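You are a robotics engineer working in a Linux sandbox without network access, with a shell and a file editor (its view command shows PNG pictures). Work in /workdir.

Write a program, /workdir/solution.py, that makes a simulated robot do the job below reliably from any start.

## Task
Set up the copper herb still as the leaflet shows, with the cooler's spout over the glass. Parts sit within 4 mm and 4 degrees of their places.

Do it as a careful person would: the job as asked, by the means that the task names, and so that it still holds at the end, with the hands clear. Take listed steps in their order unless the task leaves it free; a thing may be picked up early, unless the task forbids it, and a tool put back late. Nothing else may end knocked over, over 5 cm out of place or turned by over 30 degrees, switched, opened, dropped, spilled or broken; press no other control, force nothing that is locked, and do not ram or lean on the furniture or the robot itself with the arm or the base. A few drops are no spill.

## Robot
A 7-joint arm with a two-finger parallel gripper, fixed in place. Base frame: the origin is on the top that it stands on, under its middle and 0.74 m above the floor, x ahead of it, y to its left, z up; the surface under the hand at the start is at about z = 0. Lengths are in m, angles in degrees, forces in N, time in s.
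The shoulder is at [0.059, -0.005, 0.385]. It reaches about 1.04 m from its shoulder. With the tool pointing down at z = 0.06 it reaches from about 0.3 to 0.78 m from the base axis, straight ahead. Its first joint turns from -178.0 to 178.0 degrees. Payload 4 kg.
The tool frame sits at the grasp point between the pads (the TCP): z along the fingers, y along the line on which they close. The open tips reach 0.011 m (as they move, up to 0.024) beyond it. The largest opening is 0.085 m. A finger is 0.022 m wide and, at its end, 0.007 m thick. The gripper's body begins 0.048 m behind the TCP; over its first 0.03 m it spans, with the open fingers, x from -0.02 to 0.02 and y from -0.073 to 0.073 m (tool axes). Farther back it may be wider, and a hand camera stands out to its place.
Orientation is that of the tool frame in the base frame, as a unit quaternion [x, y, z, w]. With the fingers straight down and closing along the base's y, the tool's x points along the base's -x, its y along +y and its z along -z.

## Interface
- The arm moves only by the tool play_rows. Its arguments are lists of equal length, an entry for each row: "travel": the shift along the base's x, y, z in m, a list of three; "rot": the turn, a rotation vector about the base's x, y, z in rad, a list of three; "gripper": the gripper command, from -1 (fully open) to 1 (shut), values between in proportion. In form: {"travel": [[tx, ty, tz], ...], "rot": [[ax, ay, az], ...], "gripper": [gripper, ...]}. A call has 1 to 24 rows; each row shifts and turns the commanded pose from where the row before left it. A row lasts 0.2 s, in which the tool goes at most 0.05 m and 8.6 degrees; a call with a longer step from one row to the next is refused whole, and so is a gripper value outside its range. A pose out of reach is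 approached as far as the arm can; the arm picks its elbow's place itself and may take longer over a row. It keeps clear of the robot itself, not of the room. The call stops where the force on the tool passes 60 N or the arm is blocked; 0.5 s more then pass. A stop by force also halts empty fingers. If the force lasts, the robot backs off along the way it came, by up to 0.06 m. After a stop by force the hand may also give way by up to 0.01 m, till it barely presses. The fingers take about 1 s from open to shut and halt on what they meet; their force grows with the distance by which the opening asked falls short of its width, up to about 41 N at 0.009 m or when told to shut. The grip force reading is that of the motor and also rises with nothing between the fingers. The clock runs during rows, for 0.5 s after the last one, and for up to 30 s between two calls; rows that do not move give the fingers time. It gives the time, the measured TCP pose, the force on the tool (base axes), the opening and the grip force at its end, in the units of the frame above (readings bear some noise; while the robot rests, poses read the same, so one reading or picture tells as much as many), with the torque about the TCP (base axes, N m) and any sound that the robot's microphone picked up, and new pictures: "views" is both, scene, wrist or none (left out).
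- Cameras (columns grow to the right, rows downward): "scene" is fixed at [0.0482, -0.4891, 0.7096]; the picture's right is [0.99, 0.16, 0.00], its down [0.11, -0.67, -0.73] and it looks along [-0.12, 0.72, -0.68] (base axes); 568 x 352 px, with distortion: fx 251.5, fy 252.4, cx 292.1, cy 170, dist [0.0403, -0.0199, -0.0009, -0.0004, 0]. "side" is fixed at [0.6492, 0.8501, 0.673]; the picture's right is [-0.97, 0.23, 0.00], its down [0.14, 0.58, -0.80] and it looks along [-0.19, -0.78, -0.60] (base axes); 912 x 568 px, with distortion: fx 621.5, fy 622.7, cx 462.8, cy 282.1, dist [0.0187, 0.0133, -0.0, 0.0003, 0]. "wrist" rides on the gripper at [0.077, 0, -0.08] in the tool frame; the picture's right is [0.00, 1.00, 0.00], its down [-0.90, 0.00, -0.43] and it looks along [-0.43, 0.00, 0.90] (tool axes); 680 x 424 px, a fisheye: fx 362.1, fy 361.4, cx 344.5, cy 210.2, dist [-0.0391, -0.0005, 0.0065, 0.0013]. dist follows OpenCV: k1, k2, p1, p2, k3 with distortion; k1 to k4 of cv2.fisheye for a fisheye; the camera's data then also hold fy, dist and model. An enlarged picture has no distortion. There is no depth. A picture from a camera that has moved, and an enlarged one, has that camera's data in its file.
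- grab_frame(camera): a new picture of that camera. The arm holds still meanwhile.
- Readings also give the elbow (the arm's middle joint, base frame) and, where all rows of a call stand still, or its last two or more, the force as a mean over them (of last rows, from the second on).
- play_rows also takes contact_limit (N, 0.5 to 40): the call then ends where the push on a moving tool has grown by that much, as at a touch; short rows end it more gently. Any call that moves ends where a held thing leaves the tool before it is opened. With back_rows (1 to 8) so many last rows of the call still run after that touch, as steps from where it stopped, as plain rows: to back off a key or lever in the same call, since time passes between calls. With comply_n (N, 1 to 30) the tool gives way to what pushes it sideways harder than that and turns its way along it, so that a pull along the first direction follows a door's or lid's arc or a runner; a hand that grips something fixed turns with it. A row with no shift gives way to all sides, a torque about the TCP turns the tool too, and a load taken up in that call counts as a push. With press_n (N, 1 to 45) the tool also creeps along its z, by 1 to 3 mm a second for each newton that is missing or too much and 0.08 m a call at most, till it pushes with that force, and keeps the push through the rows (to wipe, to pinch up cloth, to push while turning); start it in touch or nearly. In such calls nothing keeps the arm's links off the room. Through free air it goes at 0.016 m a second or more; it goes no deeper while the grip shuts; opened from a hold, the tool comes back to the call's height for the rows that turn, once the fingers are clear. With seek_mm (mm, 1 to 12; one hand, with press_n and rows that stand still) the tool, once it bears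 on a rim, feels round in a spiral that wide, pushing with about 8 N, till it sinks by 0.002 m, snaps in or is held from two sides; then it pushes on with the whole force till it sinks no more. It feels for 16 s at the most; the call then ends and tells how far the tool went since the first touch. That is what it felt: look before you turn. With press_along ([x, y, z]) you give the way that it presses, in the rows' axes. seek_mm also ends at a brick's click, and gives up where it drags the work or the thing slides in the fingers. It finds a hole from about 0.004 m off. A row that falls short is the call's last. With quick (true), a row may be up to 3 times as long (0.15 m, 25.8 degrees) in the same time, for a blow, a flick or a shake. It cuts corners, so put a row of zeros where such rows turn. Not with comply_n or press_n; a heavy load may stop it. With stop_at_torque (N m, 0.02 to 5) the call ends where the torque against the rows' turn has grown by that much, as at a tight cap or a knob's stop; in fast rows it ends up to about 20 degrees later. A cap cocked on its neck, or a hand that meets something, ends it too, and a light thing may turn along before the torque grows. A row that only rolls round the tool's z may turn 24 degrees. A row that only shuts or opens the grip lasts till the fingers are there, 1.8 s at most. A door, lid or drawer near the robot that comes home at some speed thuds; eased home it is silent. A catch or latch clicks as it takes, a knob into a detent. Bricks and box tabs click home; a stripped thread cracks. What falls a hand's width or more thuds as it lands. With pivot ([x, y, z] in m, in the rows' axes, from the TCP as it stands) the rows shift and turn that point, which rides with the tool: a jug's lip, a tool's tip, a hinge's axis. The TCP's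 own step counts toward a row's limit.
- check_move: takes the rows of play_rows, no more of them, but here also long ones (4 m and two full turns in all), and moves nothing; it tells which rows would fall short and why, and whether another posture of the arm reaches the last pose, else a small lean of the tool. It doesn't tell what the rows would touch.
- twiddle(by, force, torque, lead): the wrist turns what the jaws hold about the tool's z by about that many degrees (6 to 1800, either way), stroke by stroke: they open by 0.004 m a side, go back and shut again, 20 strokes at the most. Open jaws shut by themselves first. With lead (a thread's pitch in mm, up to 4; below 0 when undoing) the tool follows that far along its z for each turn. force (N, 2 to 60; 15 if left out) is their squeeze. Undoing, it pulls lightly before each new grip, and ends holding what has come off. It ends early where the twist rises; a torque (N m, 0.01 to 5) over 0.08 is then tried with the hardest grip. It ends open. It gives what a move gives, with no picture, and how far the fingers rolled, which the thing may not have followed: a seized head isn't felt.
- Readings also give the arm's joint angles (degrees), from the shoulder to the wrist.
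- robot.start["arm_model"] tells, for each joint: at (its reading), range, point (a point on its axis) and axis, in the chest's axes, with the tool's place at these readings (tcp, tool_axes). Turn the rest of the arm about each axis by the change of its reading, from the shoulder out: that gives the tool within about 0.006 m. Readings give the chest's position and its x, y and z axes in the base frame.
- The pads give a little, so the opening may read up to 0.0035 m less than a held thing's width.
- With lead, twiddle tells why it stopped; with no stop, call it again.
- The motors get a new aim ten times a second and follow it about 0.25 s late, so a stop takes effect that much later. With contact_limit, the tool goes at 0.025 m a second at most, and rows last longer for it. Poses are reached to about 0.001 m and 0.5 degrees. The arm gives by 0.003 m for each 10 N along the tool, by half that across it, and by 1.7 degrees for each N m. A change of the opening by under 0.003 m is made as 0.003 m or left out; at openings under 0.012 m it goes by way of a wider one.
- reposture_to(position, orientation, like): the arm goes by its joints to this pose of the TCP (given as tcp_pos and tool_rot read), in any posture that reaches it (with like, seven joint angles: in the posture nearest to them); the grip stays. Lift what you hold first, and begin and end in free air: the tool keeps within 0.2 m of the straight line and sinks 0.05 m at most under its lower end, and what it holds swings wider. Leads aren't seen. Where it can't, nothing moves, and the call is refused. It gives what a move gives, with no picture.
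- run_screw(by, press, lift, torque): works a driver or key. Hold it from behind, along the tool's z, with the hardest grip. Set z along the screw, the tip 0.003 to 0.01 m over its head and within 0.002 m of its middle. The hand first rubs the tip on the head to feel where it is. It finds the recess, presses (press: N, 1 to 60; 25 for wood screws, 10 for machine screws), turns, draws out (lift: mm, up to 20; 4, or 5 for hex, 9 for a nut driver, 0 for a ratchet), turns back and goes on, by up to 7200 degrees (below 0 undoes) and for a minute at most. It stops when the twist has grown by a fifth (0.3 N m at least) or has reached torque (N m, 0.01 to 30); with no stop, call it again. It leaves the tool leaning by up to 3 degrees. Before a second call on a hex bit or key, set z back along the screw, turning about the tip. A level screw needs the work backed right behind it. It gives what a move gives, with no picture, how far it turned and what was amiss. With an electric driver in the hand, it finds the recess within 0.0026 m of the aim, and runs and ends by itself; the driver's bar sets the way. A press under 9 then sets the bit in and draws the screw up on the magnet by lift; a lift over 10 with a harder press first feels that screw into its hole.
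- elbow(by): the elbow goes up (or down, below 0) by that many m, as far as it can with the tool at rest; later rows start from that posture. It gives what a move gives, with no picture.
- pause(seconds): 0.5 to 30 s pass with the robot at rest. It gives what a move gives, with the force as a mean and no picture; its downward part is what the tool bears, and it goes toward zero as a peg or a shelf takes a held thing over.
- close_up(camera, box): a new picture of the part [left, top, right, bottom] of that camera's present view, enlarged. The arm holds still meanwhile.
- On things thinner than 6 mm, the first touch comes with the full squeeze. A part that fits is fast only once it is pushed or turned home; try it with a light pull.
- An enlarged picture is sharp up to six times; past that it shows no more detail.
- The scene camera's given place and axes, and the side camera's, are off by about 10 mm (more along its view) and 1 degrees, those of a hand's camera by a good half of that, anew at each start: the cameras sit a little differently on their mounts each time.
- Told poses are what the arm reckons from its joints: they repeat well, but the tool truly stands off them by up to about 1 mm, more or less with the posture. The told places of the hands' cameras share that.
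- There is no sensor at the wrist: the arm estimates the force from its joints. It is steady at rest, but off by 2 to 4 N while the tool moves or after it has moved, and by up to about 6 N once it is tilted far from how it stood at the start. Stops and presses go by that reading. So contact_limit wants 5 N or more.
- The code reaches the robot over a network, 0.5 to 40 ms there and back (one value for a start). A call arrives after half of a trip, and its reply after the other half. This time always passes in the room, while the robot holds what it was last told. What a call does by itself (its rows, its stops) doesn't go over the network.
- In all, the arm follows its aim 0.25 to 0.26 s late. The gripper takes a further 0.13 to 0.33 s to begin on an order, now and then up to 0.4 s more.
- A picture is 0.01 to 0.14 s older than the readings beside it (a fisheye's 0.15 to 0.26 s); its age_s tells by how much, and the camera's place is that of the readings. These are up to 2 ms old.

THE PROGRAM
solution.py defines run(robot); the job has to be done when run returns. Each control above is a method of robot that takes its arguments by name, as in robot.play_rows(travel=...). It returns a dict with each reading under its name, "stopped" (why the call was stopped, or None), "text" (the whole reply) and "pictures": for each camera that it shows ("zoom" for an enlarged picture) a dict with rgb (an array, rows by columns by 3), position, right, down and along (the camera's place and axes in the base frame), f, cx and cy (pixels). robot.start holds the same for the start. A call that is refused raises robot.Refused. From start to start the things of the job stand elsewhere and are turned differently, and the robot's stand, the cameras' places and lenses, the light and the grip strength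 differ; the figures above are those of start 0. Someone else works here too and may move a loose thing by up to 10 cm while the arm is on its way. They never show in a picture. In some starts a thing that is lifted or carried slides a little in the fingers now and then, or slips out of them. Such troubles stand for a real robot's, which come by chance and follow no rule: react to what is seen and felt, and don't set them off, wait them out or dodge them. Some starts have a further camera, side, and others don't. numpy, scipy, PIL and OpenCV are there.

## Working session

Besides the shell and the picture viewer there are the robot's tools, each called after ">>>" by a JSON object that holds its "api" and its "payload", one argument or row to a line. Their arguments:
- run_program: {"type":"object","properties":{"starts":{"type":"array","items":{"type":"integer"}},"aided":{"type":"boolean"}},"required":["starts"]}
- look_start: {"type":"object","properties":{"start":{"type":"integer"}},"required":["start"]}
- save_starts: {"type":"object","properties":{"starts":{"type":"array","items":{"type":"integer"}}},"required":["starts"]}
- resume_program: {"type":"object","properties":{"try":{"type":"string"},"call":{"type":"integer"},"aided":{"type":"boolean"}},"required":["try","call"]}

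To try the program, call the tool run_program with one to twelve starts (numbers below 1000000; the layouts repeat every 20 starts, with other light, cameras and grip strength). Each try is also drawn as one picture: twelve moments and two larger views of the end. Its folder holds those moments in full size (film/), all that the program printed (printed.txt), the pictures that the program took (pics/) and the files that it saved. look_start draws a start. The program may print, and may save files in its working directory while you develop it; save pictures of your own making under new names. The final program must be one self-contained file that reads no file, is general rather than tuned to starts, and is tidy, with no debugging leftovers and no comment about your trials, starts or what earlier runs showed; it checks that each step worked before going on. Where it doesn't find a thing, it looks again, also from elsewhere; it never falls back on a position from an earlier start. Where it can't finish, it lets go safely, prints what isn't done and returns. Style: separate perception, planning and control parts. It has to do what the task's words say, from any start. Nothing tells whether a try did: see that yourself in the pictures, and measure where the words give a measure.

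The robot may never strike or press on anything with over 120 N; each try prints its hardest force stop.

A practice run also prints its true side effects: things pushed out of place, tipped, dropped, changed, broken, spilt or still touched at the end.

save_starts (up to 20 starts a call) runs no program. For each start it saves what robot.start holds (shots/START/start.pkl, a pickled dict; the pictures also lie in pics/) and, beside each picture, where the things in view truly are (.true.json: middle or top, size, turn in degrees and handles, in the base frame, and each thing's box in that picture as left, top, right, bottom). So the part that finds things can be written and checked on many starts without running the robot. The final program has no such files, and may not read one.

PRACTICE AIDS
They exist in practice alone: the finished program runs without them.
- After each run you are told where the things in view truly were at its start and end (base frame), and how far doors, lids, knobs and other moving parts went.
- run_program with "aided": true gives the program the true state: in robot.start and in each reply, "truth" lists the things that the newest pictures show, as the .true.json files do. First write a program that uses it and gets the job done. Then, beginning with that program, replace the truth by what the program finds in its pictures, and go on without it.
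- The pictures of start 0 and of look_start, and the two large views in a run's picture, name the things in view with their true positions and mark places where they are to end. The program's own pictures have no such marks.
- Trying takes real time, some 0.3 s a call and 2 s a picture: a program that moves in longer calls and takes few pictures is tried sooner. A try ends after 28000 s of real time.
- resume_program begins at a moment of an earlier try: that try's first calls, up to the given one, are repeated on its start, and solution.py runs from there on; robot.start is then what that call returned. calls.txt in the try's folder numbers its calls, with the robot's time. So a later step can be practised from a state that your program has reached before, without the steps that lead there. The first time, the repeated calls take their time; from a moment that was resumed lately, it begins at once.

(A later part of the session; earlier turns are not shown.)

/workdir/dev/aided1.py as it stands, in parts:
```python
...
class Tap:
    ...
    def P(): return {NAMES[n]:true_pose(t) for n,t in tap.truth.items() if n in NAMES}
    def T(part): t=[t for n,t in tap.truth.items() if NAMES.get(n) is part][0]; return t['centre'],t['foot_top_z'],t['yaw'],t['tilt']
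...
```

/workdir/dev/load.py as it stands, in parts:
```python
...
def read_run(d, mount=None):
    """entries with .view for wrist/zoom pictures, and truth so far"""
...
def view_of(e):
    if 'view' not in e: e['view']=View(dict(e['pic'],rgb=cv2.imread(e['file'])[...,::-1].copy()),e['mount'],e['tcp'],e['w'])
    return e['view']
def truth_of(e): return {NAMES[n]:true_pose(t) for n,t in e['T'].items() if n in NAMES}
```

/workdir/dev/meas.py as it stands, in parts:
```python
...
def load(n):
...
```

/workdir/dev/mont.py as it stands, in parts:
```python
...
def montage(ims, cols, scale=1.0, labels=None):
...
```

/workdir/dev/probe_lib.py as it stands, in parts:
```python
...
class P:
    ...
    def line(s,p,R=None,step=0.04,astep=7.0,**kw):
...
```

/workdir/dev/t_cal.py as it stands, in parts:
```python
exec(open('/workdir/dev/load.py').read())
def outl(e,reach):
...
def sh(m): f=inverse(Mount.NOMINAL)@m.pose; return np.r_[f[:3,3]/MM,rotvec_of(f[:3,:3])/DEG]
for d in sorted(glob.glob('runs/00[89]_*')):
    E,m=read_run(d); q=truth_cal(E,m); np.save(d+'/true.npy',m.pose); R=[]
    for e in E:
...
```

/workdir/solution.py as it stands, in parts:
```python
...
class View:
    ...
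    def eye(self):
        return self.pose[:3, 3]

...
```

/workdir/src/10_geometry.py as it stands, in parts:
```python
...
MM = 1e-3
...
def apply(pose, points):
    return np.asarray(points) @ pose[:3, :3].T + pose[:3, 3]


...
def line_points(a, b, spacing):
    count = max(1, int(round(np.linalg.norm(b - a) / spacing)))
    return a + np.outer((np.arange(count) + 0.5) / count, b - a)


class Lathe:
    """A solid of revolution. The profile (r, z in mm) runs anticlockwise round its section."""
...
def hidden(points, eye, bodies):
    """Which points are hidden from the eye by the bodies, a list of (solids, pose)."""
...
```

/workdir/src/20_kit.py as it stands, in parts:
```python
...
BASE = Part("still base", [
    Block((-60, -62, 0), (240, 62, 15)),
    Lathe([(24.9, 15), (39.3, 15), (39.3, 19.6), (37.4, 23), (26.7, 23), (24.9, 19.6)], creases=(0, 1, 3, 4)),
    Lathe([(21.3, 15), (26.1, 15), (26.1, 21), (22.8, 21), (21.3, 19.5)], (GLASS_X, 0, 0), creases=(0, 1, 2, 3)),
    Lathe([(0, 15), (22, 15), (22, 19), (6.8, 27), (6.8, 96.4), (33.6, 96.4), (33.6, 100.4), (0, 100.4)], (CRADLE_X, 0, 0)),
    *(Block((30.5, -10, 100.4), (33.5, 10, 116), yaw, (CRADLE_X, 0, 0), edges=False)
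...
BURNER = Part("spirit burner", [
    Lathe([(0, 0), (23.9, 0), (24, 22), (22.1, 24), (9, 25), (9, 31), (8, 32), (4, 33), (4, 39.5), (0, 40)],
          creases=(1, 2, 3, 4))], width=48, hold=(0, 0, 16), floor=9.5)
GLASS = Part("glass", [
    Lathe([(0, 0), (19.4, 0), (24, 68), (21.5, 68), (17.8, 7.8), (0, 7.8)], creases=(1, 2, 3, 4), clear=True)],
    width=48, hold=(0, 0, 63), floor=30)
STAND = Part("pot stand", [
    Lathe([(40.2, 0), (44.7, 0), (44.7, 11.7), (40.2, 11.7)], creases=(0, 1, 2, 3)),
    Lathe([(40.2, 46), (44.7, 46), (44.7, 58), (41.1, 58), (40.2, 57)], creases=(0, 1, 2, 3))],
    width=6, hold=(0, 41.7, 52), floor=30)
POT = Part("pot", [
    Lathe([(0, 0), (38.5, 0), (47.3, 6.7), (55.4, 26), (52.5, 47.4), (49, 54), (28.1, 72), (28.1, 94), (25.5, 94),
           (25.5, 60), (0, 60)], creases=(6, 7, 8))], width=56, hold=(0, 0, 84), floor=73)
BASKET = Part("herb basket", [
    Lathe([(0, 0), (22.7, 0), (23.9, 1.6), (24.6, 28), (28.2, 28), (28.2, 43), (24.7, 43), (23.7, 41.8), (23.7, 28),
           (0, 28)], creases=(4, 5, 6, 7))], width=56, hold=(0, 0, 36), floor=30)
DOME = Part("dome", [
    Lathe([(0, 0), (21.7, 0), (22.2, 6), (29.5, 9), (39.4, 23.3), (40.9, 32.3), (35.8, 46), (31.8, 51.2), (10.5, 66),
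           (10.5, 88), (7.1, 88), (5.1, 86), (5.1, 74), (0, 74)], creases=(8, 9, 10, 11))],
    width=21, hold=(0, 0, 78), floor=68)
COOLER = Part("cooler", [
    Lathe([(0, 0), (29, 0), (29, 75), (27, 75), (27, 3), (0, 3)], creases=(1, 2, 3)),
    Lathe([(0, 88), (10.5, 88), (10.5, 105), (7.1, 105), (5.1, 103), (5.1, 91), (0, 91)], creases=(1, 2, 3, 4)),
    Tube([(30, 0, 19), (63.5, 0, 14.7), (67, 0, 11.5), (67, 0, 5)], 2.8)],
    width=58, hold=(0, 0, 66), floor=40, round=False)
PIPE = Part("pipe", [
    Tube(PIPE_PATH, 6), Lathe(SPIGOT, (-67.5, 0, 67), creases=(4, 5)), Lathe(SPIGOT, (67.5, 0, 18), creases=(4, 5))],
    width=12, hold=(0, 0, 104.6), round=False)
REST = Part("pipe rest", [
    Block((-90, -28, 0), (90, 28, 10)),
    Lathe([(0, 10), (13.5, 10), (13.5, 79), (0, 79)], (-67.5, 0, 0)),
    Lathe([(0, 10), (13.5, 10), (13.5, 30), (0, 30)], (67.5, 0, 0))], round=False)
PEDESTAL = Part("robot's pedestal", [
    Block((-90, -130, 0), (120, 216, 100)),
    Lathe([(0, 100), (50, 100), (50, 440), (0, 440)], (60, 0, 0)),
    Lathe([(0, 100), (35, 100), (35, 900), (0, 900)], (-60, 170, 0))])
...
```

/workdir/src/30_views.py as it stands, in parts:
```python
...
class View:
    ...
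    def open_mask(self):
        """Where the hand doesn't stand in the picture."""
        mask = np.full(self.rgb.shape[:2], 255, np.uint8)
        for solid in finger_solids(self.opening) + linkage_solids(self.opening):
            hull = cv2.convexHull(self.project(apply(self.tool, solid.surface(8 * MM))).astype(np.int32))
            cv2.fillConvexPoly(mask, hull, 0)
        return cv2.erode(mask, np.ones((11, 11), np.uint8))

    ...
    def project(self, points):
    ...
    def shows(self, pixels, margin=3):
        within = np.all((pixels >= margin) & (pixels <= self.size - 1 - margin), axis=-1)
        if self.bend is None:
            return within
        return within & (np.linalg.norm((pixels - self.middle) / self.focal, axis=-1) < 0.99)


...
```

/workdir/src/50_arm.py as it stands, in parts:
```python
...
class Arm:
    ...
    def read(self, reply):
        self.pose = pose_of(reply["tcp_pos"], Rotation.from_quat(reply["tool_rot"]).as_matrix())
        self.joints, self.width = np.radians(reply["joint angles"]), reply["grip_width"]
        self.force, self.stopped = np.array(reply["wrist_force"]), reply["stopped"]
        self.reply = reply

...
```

View /workdir/v/a.jpg

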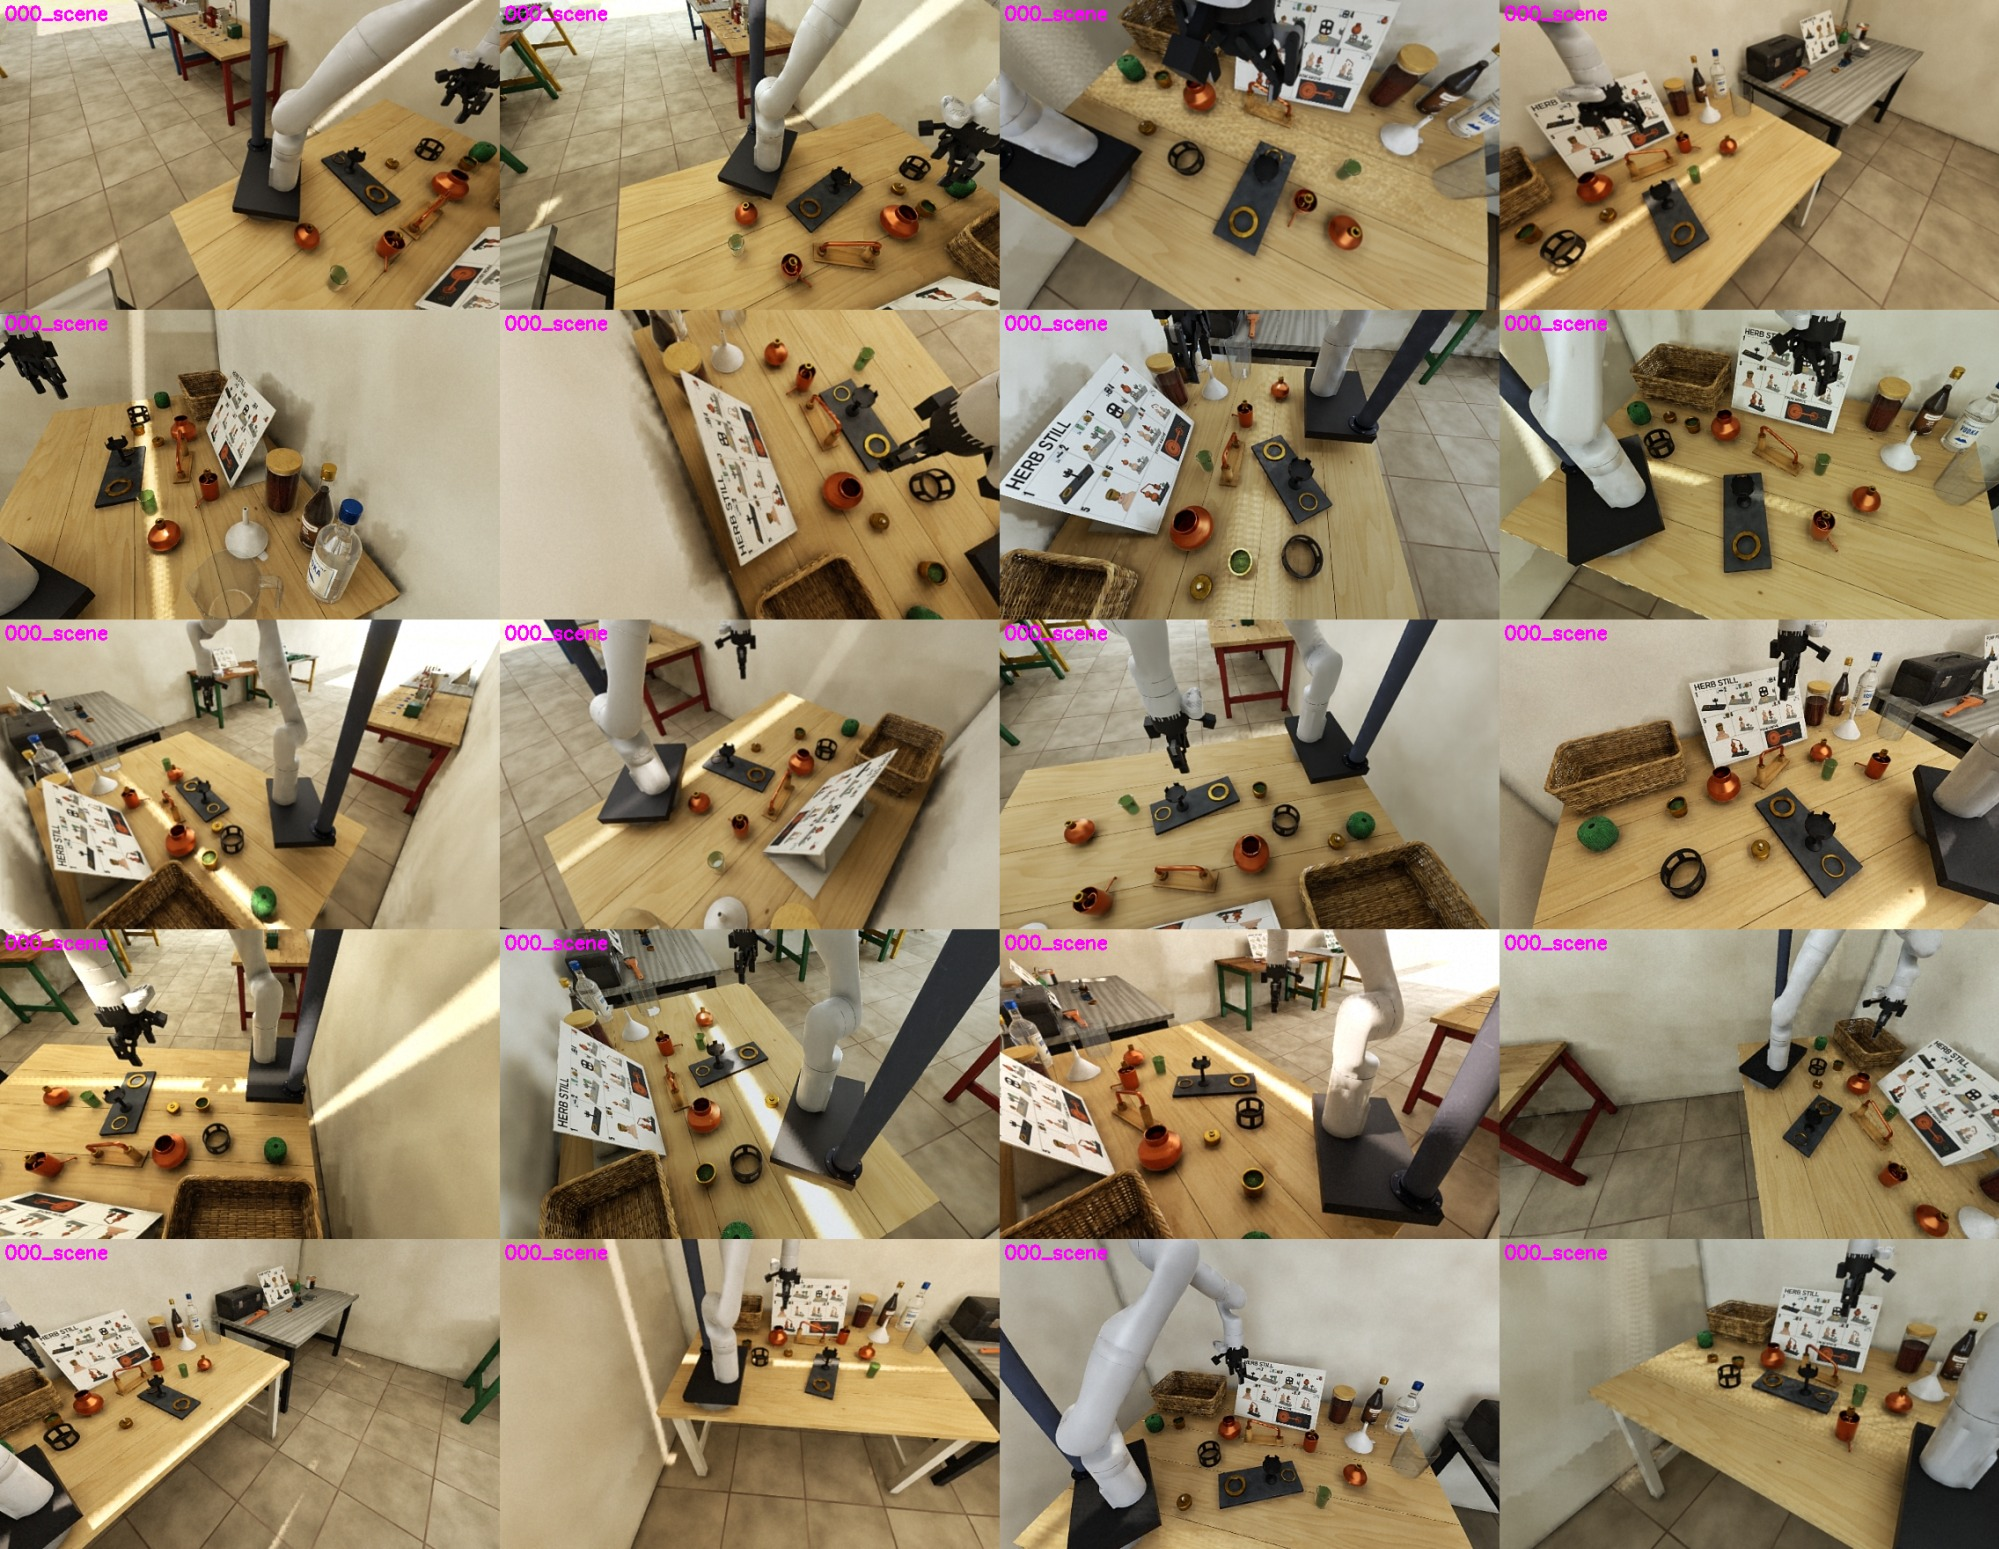

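```bash
cd /workdir && cat > dev/t_col.py <<'EOF'
exec(open('/workdir/dev/load.py').read())
rng=np.random.default_rng(0); D={}
def feat(rgb):
    l=np.log(rgb.astype(float)+10); return np.stack([l[...,0]-l[...,1],l[...,1]-l[...,2],l.mean(-1)],-1)
for d in sorted(glob.glob('runs/00[89]_*')):
    E,m=read_run(d); m.pose=np.load(d+'/true.npy'); W=[]; rows={}
    for e in E:
        if not(e['tag']=='survey' or e['tag'].startswith('hover') and e['cam']=='wrist'): continue
        v=view_of(e); P=truth_of(e); B=[(p.solids,x) for p,x in P.items()]+[(PEDESTAL.solids,np.eye(4))]
        def take(name,X,bl):
            u=v.project(X); k=v.shows(u); X,u=X[k],u[k].round().astype(int); k=v.open_mask[u[:,1],u[:,0]]>0; X,u=X[k],u[k]
            if not len(X): return
            k=~hidden(X,v.eye,bl); u=u[k]
            if len(u): rows.setdefault(name,[]).append(feat(v.rgb[u[:,1],u[:,0]]))
        if BASE not in P: continue
        take('wood',np.vstack([apply(x,np.c_[rng.uniform(-.08,.08,(100,2)),np.zeros(100)]) for p,x in P.items() if p in(BASE,BURNER,GLASS,DOME,STAND)]),B+([([Lathe([(0,0),(30,0),(30,75),(0,75)])],P[GLASS])] if GLASS in P else []))
        def cyl(r0,r1,z0,z1,n=150): a=rng.uniform(0,7,n); r=np.sqrt(rng.uniform(r0**2,r1**2,n)); return np.c_[r*np.cos(a),r*np.sin(a),rng.uniform(z0,z1,n)]*MM
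        for name,p,X in (('pot',POT,cyl(0,48,15,45)),('dome',DOME,cyl(0,35,22,40)),('cooler',COOLER,cyl(0,25,5,65)),('burner',BURNER,cyl(12,20,5,22)),('herb',BASKET,cyl(0,10,40,42)),('basket',BASKET,cyl(26,27,30,42)),('glass',GLASS,cyl(0,17,10,60)),('stand',STAND,cyl(42,43,50,54)),('slab',BASE,cyl(45,55,14,15)),('ring',BASE,cyl(28,36,22,23)),('pipe',PIPE,line_points(PIPE.solids[0].path[5],PIPE.solids[0].path[6],2*MM)),('rest',REST,cyl(0,25,9,10))):
            if p in P and P[p][2,3]<0.005: take(name,apply(P[p],X),[b for b in B if b[0] is not p.solids])
    w=np.median(np.vstack(rows['wood']),0); print(d,w,'per view sd',np.std([np.median(r,0) for r in rows['wood'] if len(r)>40],0))
    for n,r in rows.items(): D.setdefault(n,[]).append(np.vstack(r)-w)
pickle.dump(D,open('v/col.pkl','wb'))
for n,r in D.items(): print(n,np.percentile(np.vstack(r),[3,25,50,75,97],axis=0).T.round(2).tolist())
ims=[]
for n,r in D.items():
    r=np.vstack(r)[:200000]; r=r[rng.permutation(len(r))[:8000]]
    for j in (1,2):
        im=np.full((300,300,3),255,np.uint8); x=(r[:,0]*150+90).astype(int).clip(0,299); y=((200-r[:,1]*120) if j==1 else (60-r[:,2]*90)).astype(int).clip(0,299)
        cv2.line(im,(90,0),(90,299),(200,200,200)); cv2.line(im,(0,200 if j==1 else 60),(299,200 if j==1 else 60),(200,200,200)); im[y,x]=0; cv2.putText(im,n+(' rg/gb' if j==1 else ' rg/l'),(120,290),0,.55,(255,0,0)); cv2.rectangle(im,(0,0),(299,299),0); ims.append(im)
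cv2.imwrite('v/a.jpg',montage(ims,6))
EOF
time python dev/t_col.py
```

```text
runs/008_start0 [0.17 0.48 4.97] per view sd [0.02 0.09 0.31]
runs/008_start13 [0.11 0.36 5.12] per view sd [0.04 0.11 0.18]
runs/008_start19 [0.15 0.36 5.14] per view sd [0.01 0.02 0.16]
runs/008_start5 [0.1  0.39 5.22] per view sd [0.02 0.07 0.21]
runs/009_start1 [0.16 0.49 4.88] per view sd [0.03 0.1  0.28]
runs/009_start2 [0.12 0.33 5.01] per view sd [0.06 0.13 0.31]
runs/009_start3 [0.17 0.41 5.17] per view sd [0.03 0.07 0.17]
runs/009_start4 [0.14 0.41 5.06] per view sd [0.03 0.12 0.25]
runs/009_start6 [0.18 0.38 5.13] per view sd [0.01 0.03 0.11]
runs/009_start7 [0.16 0.46 4.75] per view sd [0.09 0.12 0.46]
runs/009_start8 [0.11 0.38 4.99] per view sd [0.03 0.07 0.23]
runs/009_start9 [0.14 0.39 5.06] per view sd [0.02 0.06 0.31]
wood [[-0.15, -0.03, 0.0, 0.04, 0.2], [-0.36, -0.07, 0.0, 0.06, 0.23], [-1.55, -0.31, 0.0, 0.14, 0.42]]
pot [[0.11, 0.5, 0.66, 0.81, 1.3], [-0.39, 0.17, 0.38, 0.51, 0.75], [-2.36, -1.24, -0.84, -0.57, 0.16]]
burner [[-0.01, 0.15, 0.23, 0.3, 0.46], [0.03, 0.61, 0.83, 0.97, 1.32], [-1.44, -1.03, -0.78, -0.43, 0.08]]
stand [[-0.14, -0.03, 0.02, 0.07, 0.18], [-0.37, -0.22, -0.13, -0.02, 0.28], [-2.13, -1.68, -1.4, -1.04, -0.21]]
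herb [[-0.4, -0.33, -0.3, -0.24, 0.17], [0.02, 0.23, 0.3, 0.37, 0.62], [-1.87, -1.14, -0.89, -0.55, 0.21]]
basket [[-0.09, 0.09, 0.19, 0.29, 0.46], [-0.01, 0.43, 0.67, 0.91, 1.37], [-2.05, -1.2, -0.86, -0.47, 0.25]]
slab [[-0.19, -0.15, -0.13, -0.11, 0.04], [-0.41, -0.36, -0.34, -0.31, -0.04], [-1.76, -0.86, -0.72, -0.59, -0.18]]
ring [[-0.08, 0.04, 0.12, 0.19, 0.39], [-0.26, 0.26, 0.53, 0.71, 0.92], [-2.19, -0.88, -0.45, -0.16, 0.17]]
pipe [[0.02, 0.24, 0.45, 0.58, 0.72], [-0.07, 0.12, 0.27, 0.42, 0.69], [-0.98, -0.63, -0.37, 0.02, 0.36]]
rest [[0.05, 0.1, 0.12, 0.15, 0.27], [0.1, 0.19, 0.24, 0.28, 0.38], [-0.89, -0.26, -0.16, -0.08, 0.13]]
cooler [[0.17, 0.58, 0.76, 0.85, 1.26], [-0.39, 0.19, 0.51, 0.71, 0.88], [-2.45, -1.34, -0.98, -0.75, -0.17]]
dome [[0.04, 0.41, 0.61, 0.7, 0.85], [-0.02, 0.28, 0.44, 0.54, 0.8], [-1.49, -0.88, -0.66, -0.34, 0.27]]
glass [[-0.4, -0.26, -0.18, -0.1, 0.01], [-0.31, 0.07, 0.18, 0.28, 0.4], [-0.83, -0.57, -0.4, -0.17, 0.37]]
real	0m6.107s
user	0m6.093s
sys	0m0.180s
```

View /workdir/v/a.jpg

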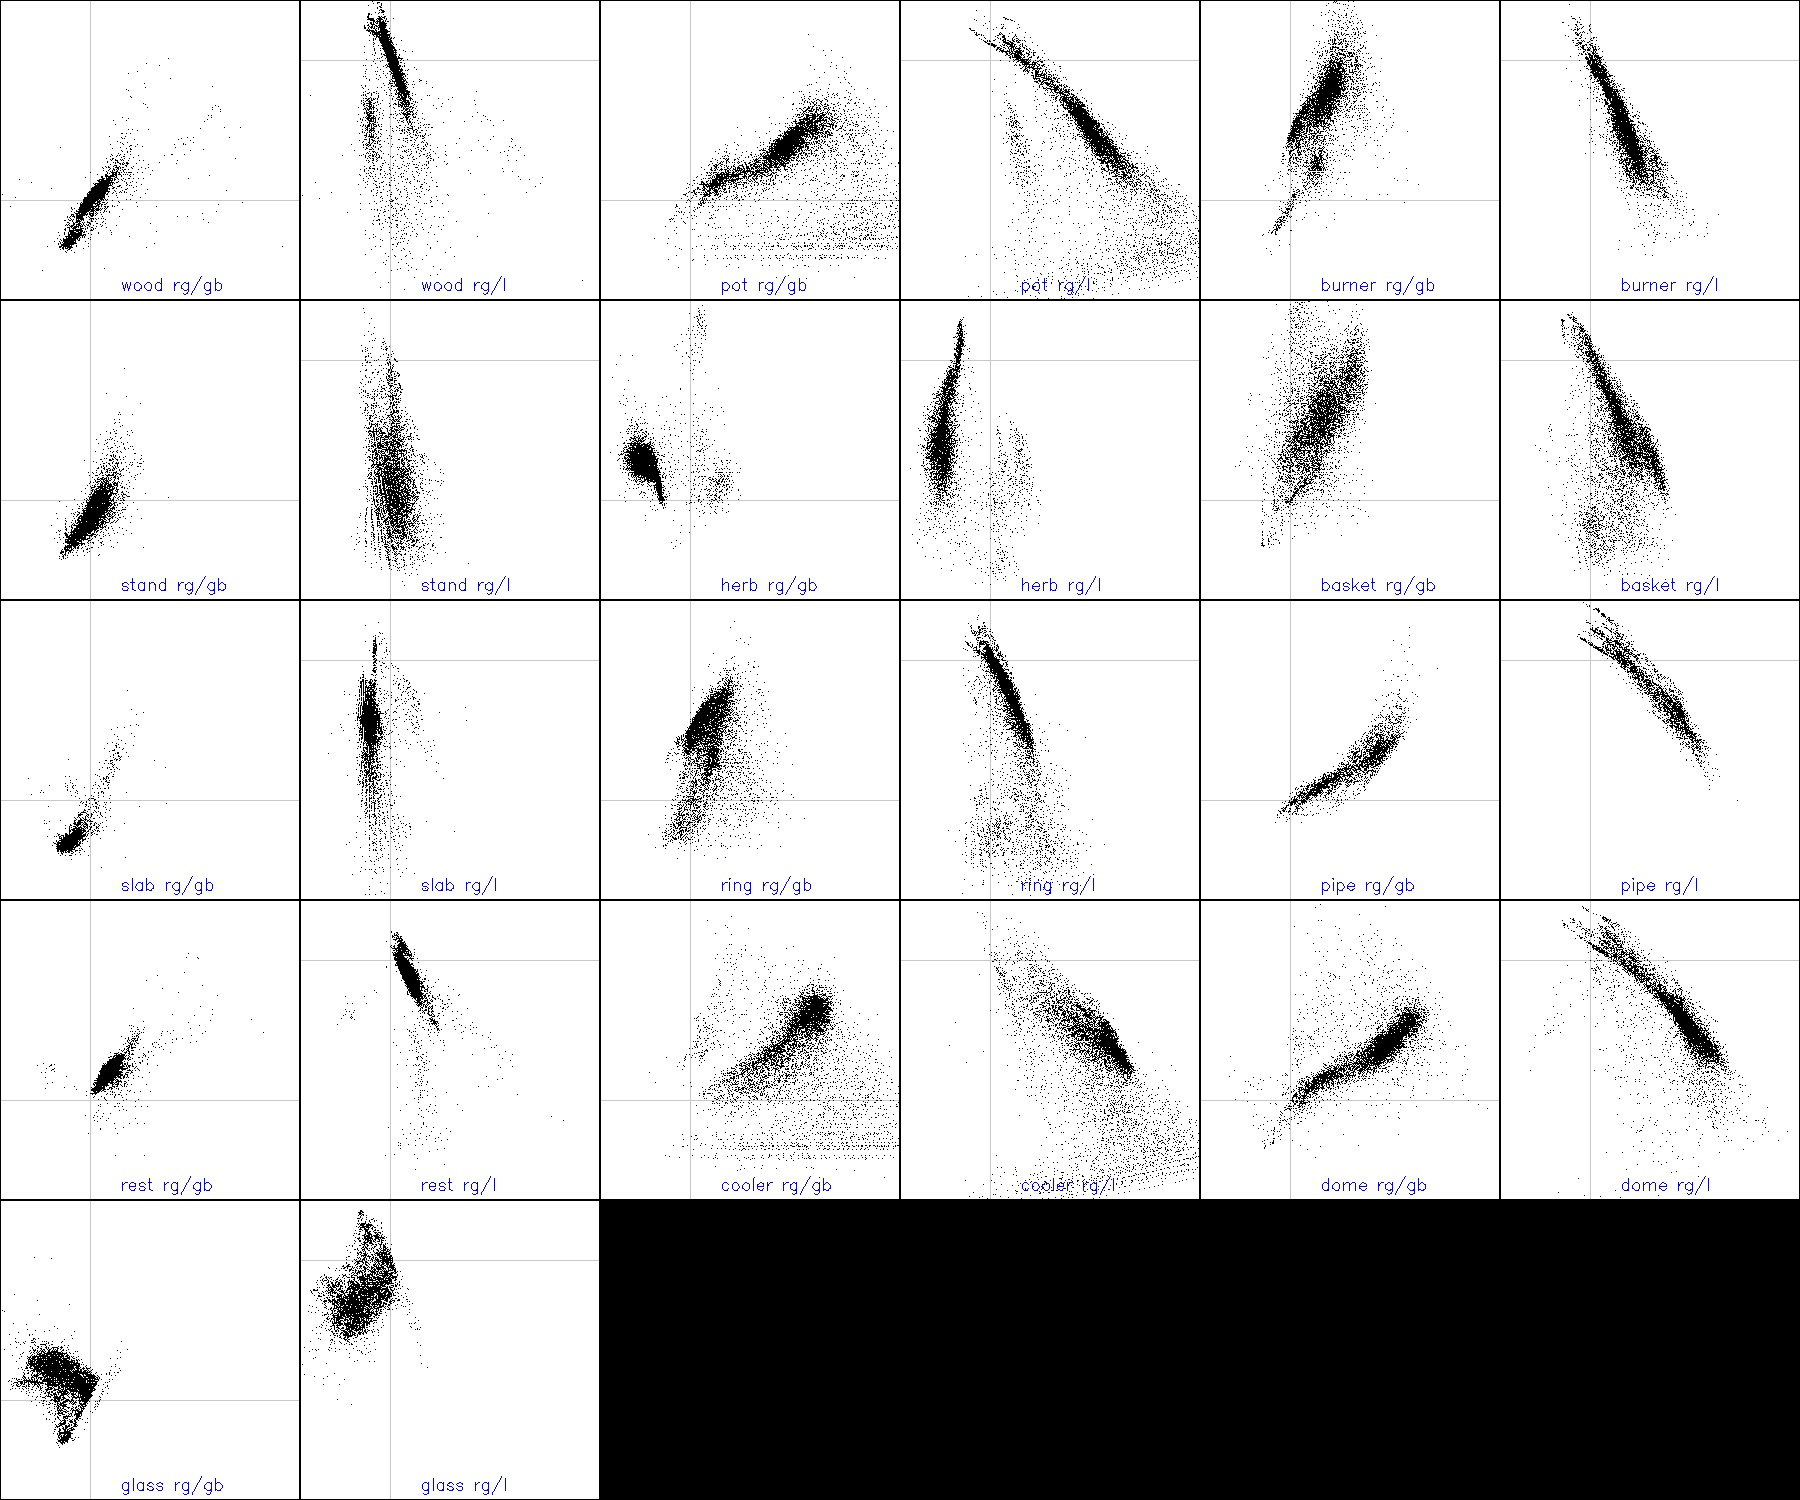

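```bash
cd /workdir && cat > dev/t_cls.py <<'EOF'
exec(open('/workdir/dev/load.py').read())
def ramp(x,a,b): return np.clip((x-a)/(b-a),0,1)
def hues(rgb):
    r,g,b=cv2.split(np.log(cv2.GaussianBlur(rgb.astype(np.float32),(0,0),0.8)+10)); light=(r+g+b)/3
    return np.dstack([r-g-0.35*(g-b),g-b+0.3*(light-5),light])
def woodref(V):
    h=np.vstack([hues(v.rgb)[v.open_mask>0][::7] for v in V]); c=np.array([0,0.42,5.0])
    for w in (0.2,0.15,0.1,0.1,0.1):
        k=(np.abs(h-c)<(0.12,w,0.6)).all(1); c=np.median(h[k],0)
    return c
def classes(v,ref):
    red,gold,light=cv2.split((hues(v.rgb)-ref).astype(np.float32))
    copper=ramp(red,0.1,0.2); green=ramp(-red,0.05,0.12); plain=(1-copper)*(1-green)
    brass=ramp(gold,0.15,0.35)*plain; dark=ramp(-gold,0.3,0.42)*ramp(-light,0.1,0.4)*(1-copper)
    rough=cv2.GaussianBlur(np.abs(light-cv2.GaussianBlur(light,(0,0),2.5)),(0,0),3)
    wood=(np.abs(red)<0.07)*(np.abs(gold)<0.13)*(rough<0.025)*(light>-1.1)
    return copper,green,brass*(1),dark*(1-0*green),wood
ims=[]
for d,ks in (('009_start3',(1,2,3,4)),('009_start7',(1,2,6,7)),('008_start0',(1,2,3,6)),('008_start19',(1,2,6,7)))[int(sys.argv[1])*2:][:2]:
    E,m=read_run('runs/'+d); V=[view_of(e) for e in E if e['tag']=='survey']; ref=woodref(V[:1]+[view_of(E[0])]); print(ref,woodref(V))
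    for k in ks:
        c=classes(V[k],ref); im=sum(x[...,None]*np.array(col) for x,col in zip(c,((0,0,255),(0,255,0),(0,255,255),(255,80,0),(130,130,130))))
        ims+=[V[k].rgb[...,::-1],im.clip(0,255).astype(np.uint8)]
cv2.imwrite('v/a.jpg',montage(ims,4,0.75))
EOF
python dev/t_cls.py 0; cp v/a.jpg v/b.jpg;  python dev/t_cls.py 1
```

```text
[0.02 0.46 5.28] [0.04 0.27 5.14]
[-0.03  0.45  5.21] [-0.02  0.44  5.13]
[0.01 0.27 5.04] [-0.    0.5   5.05]
[0.03 0.43 5.11] [0.02 0.41 5.13]
```

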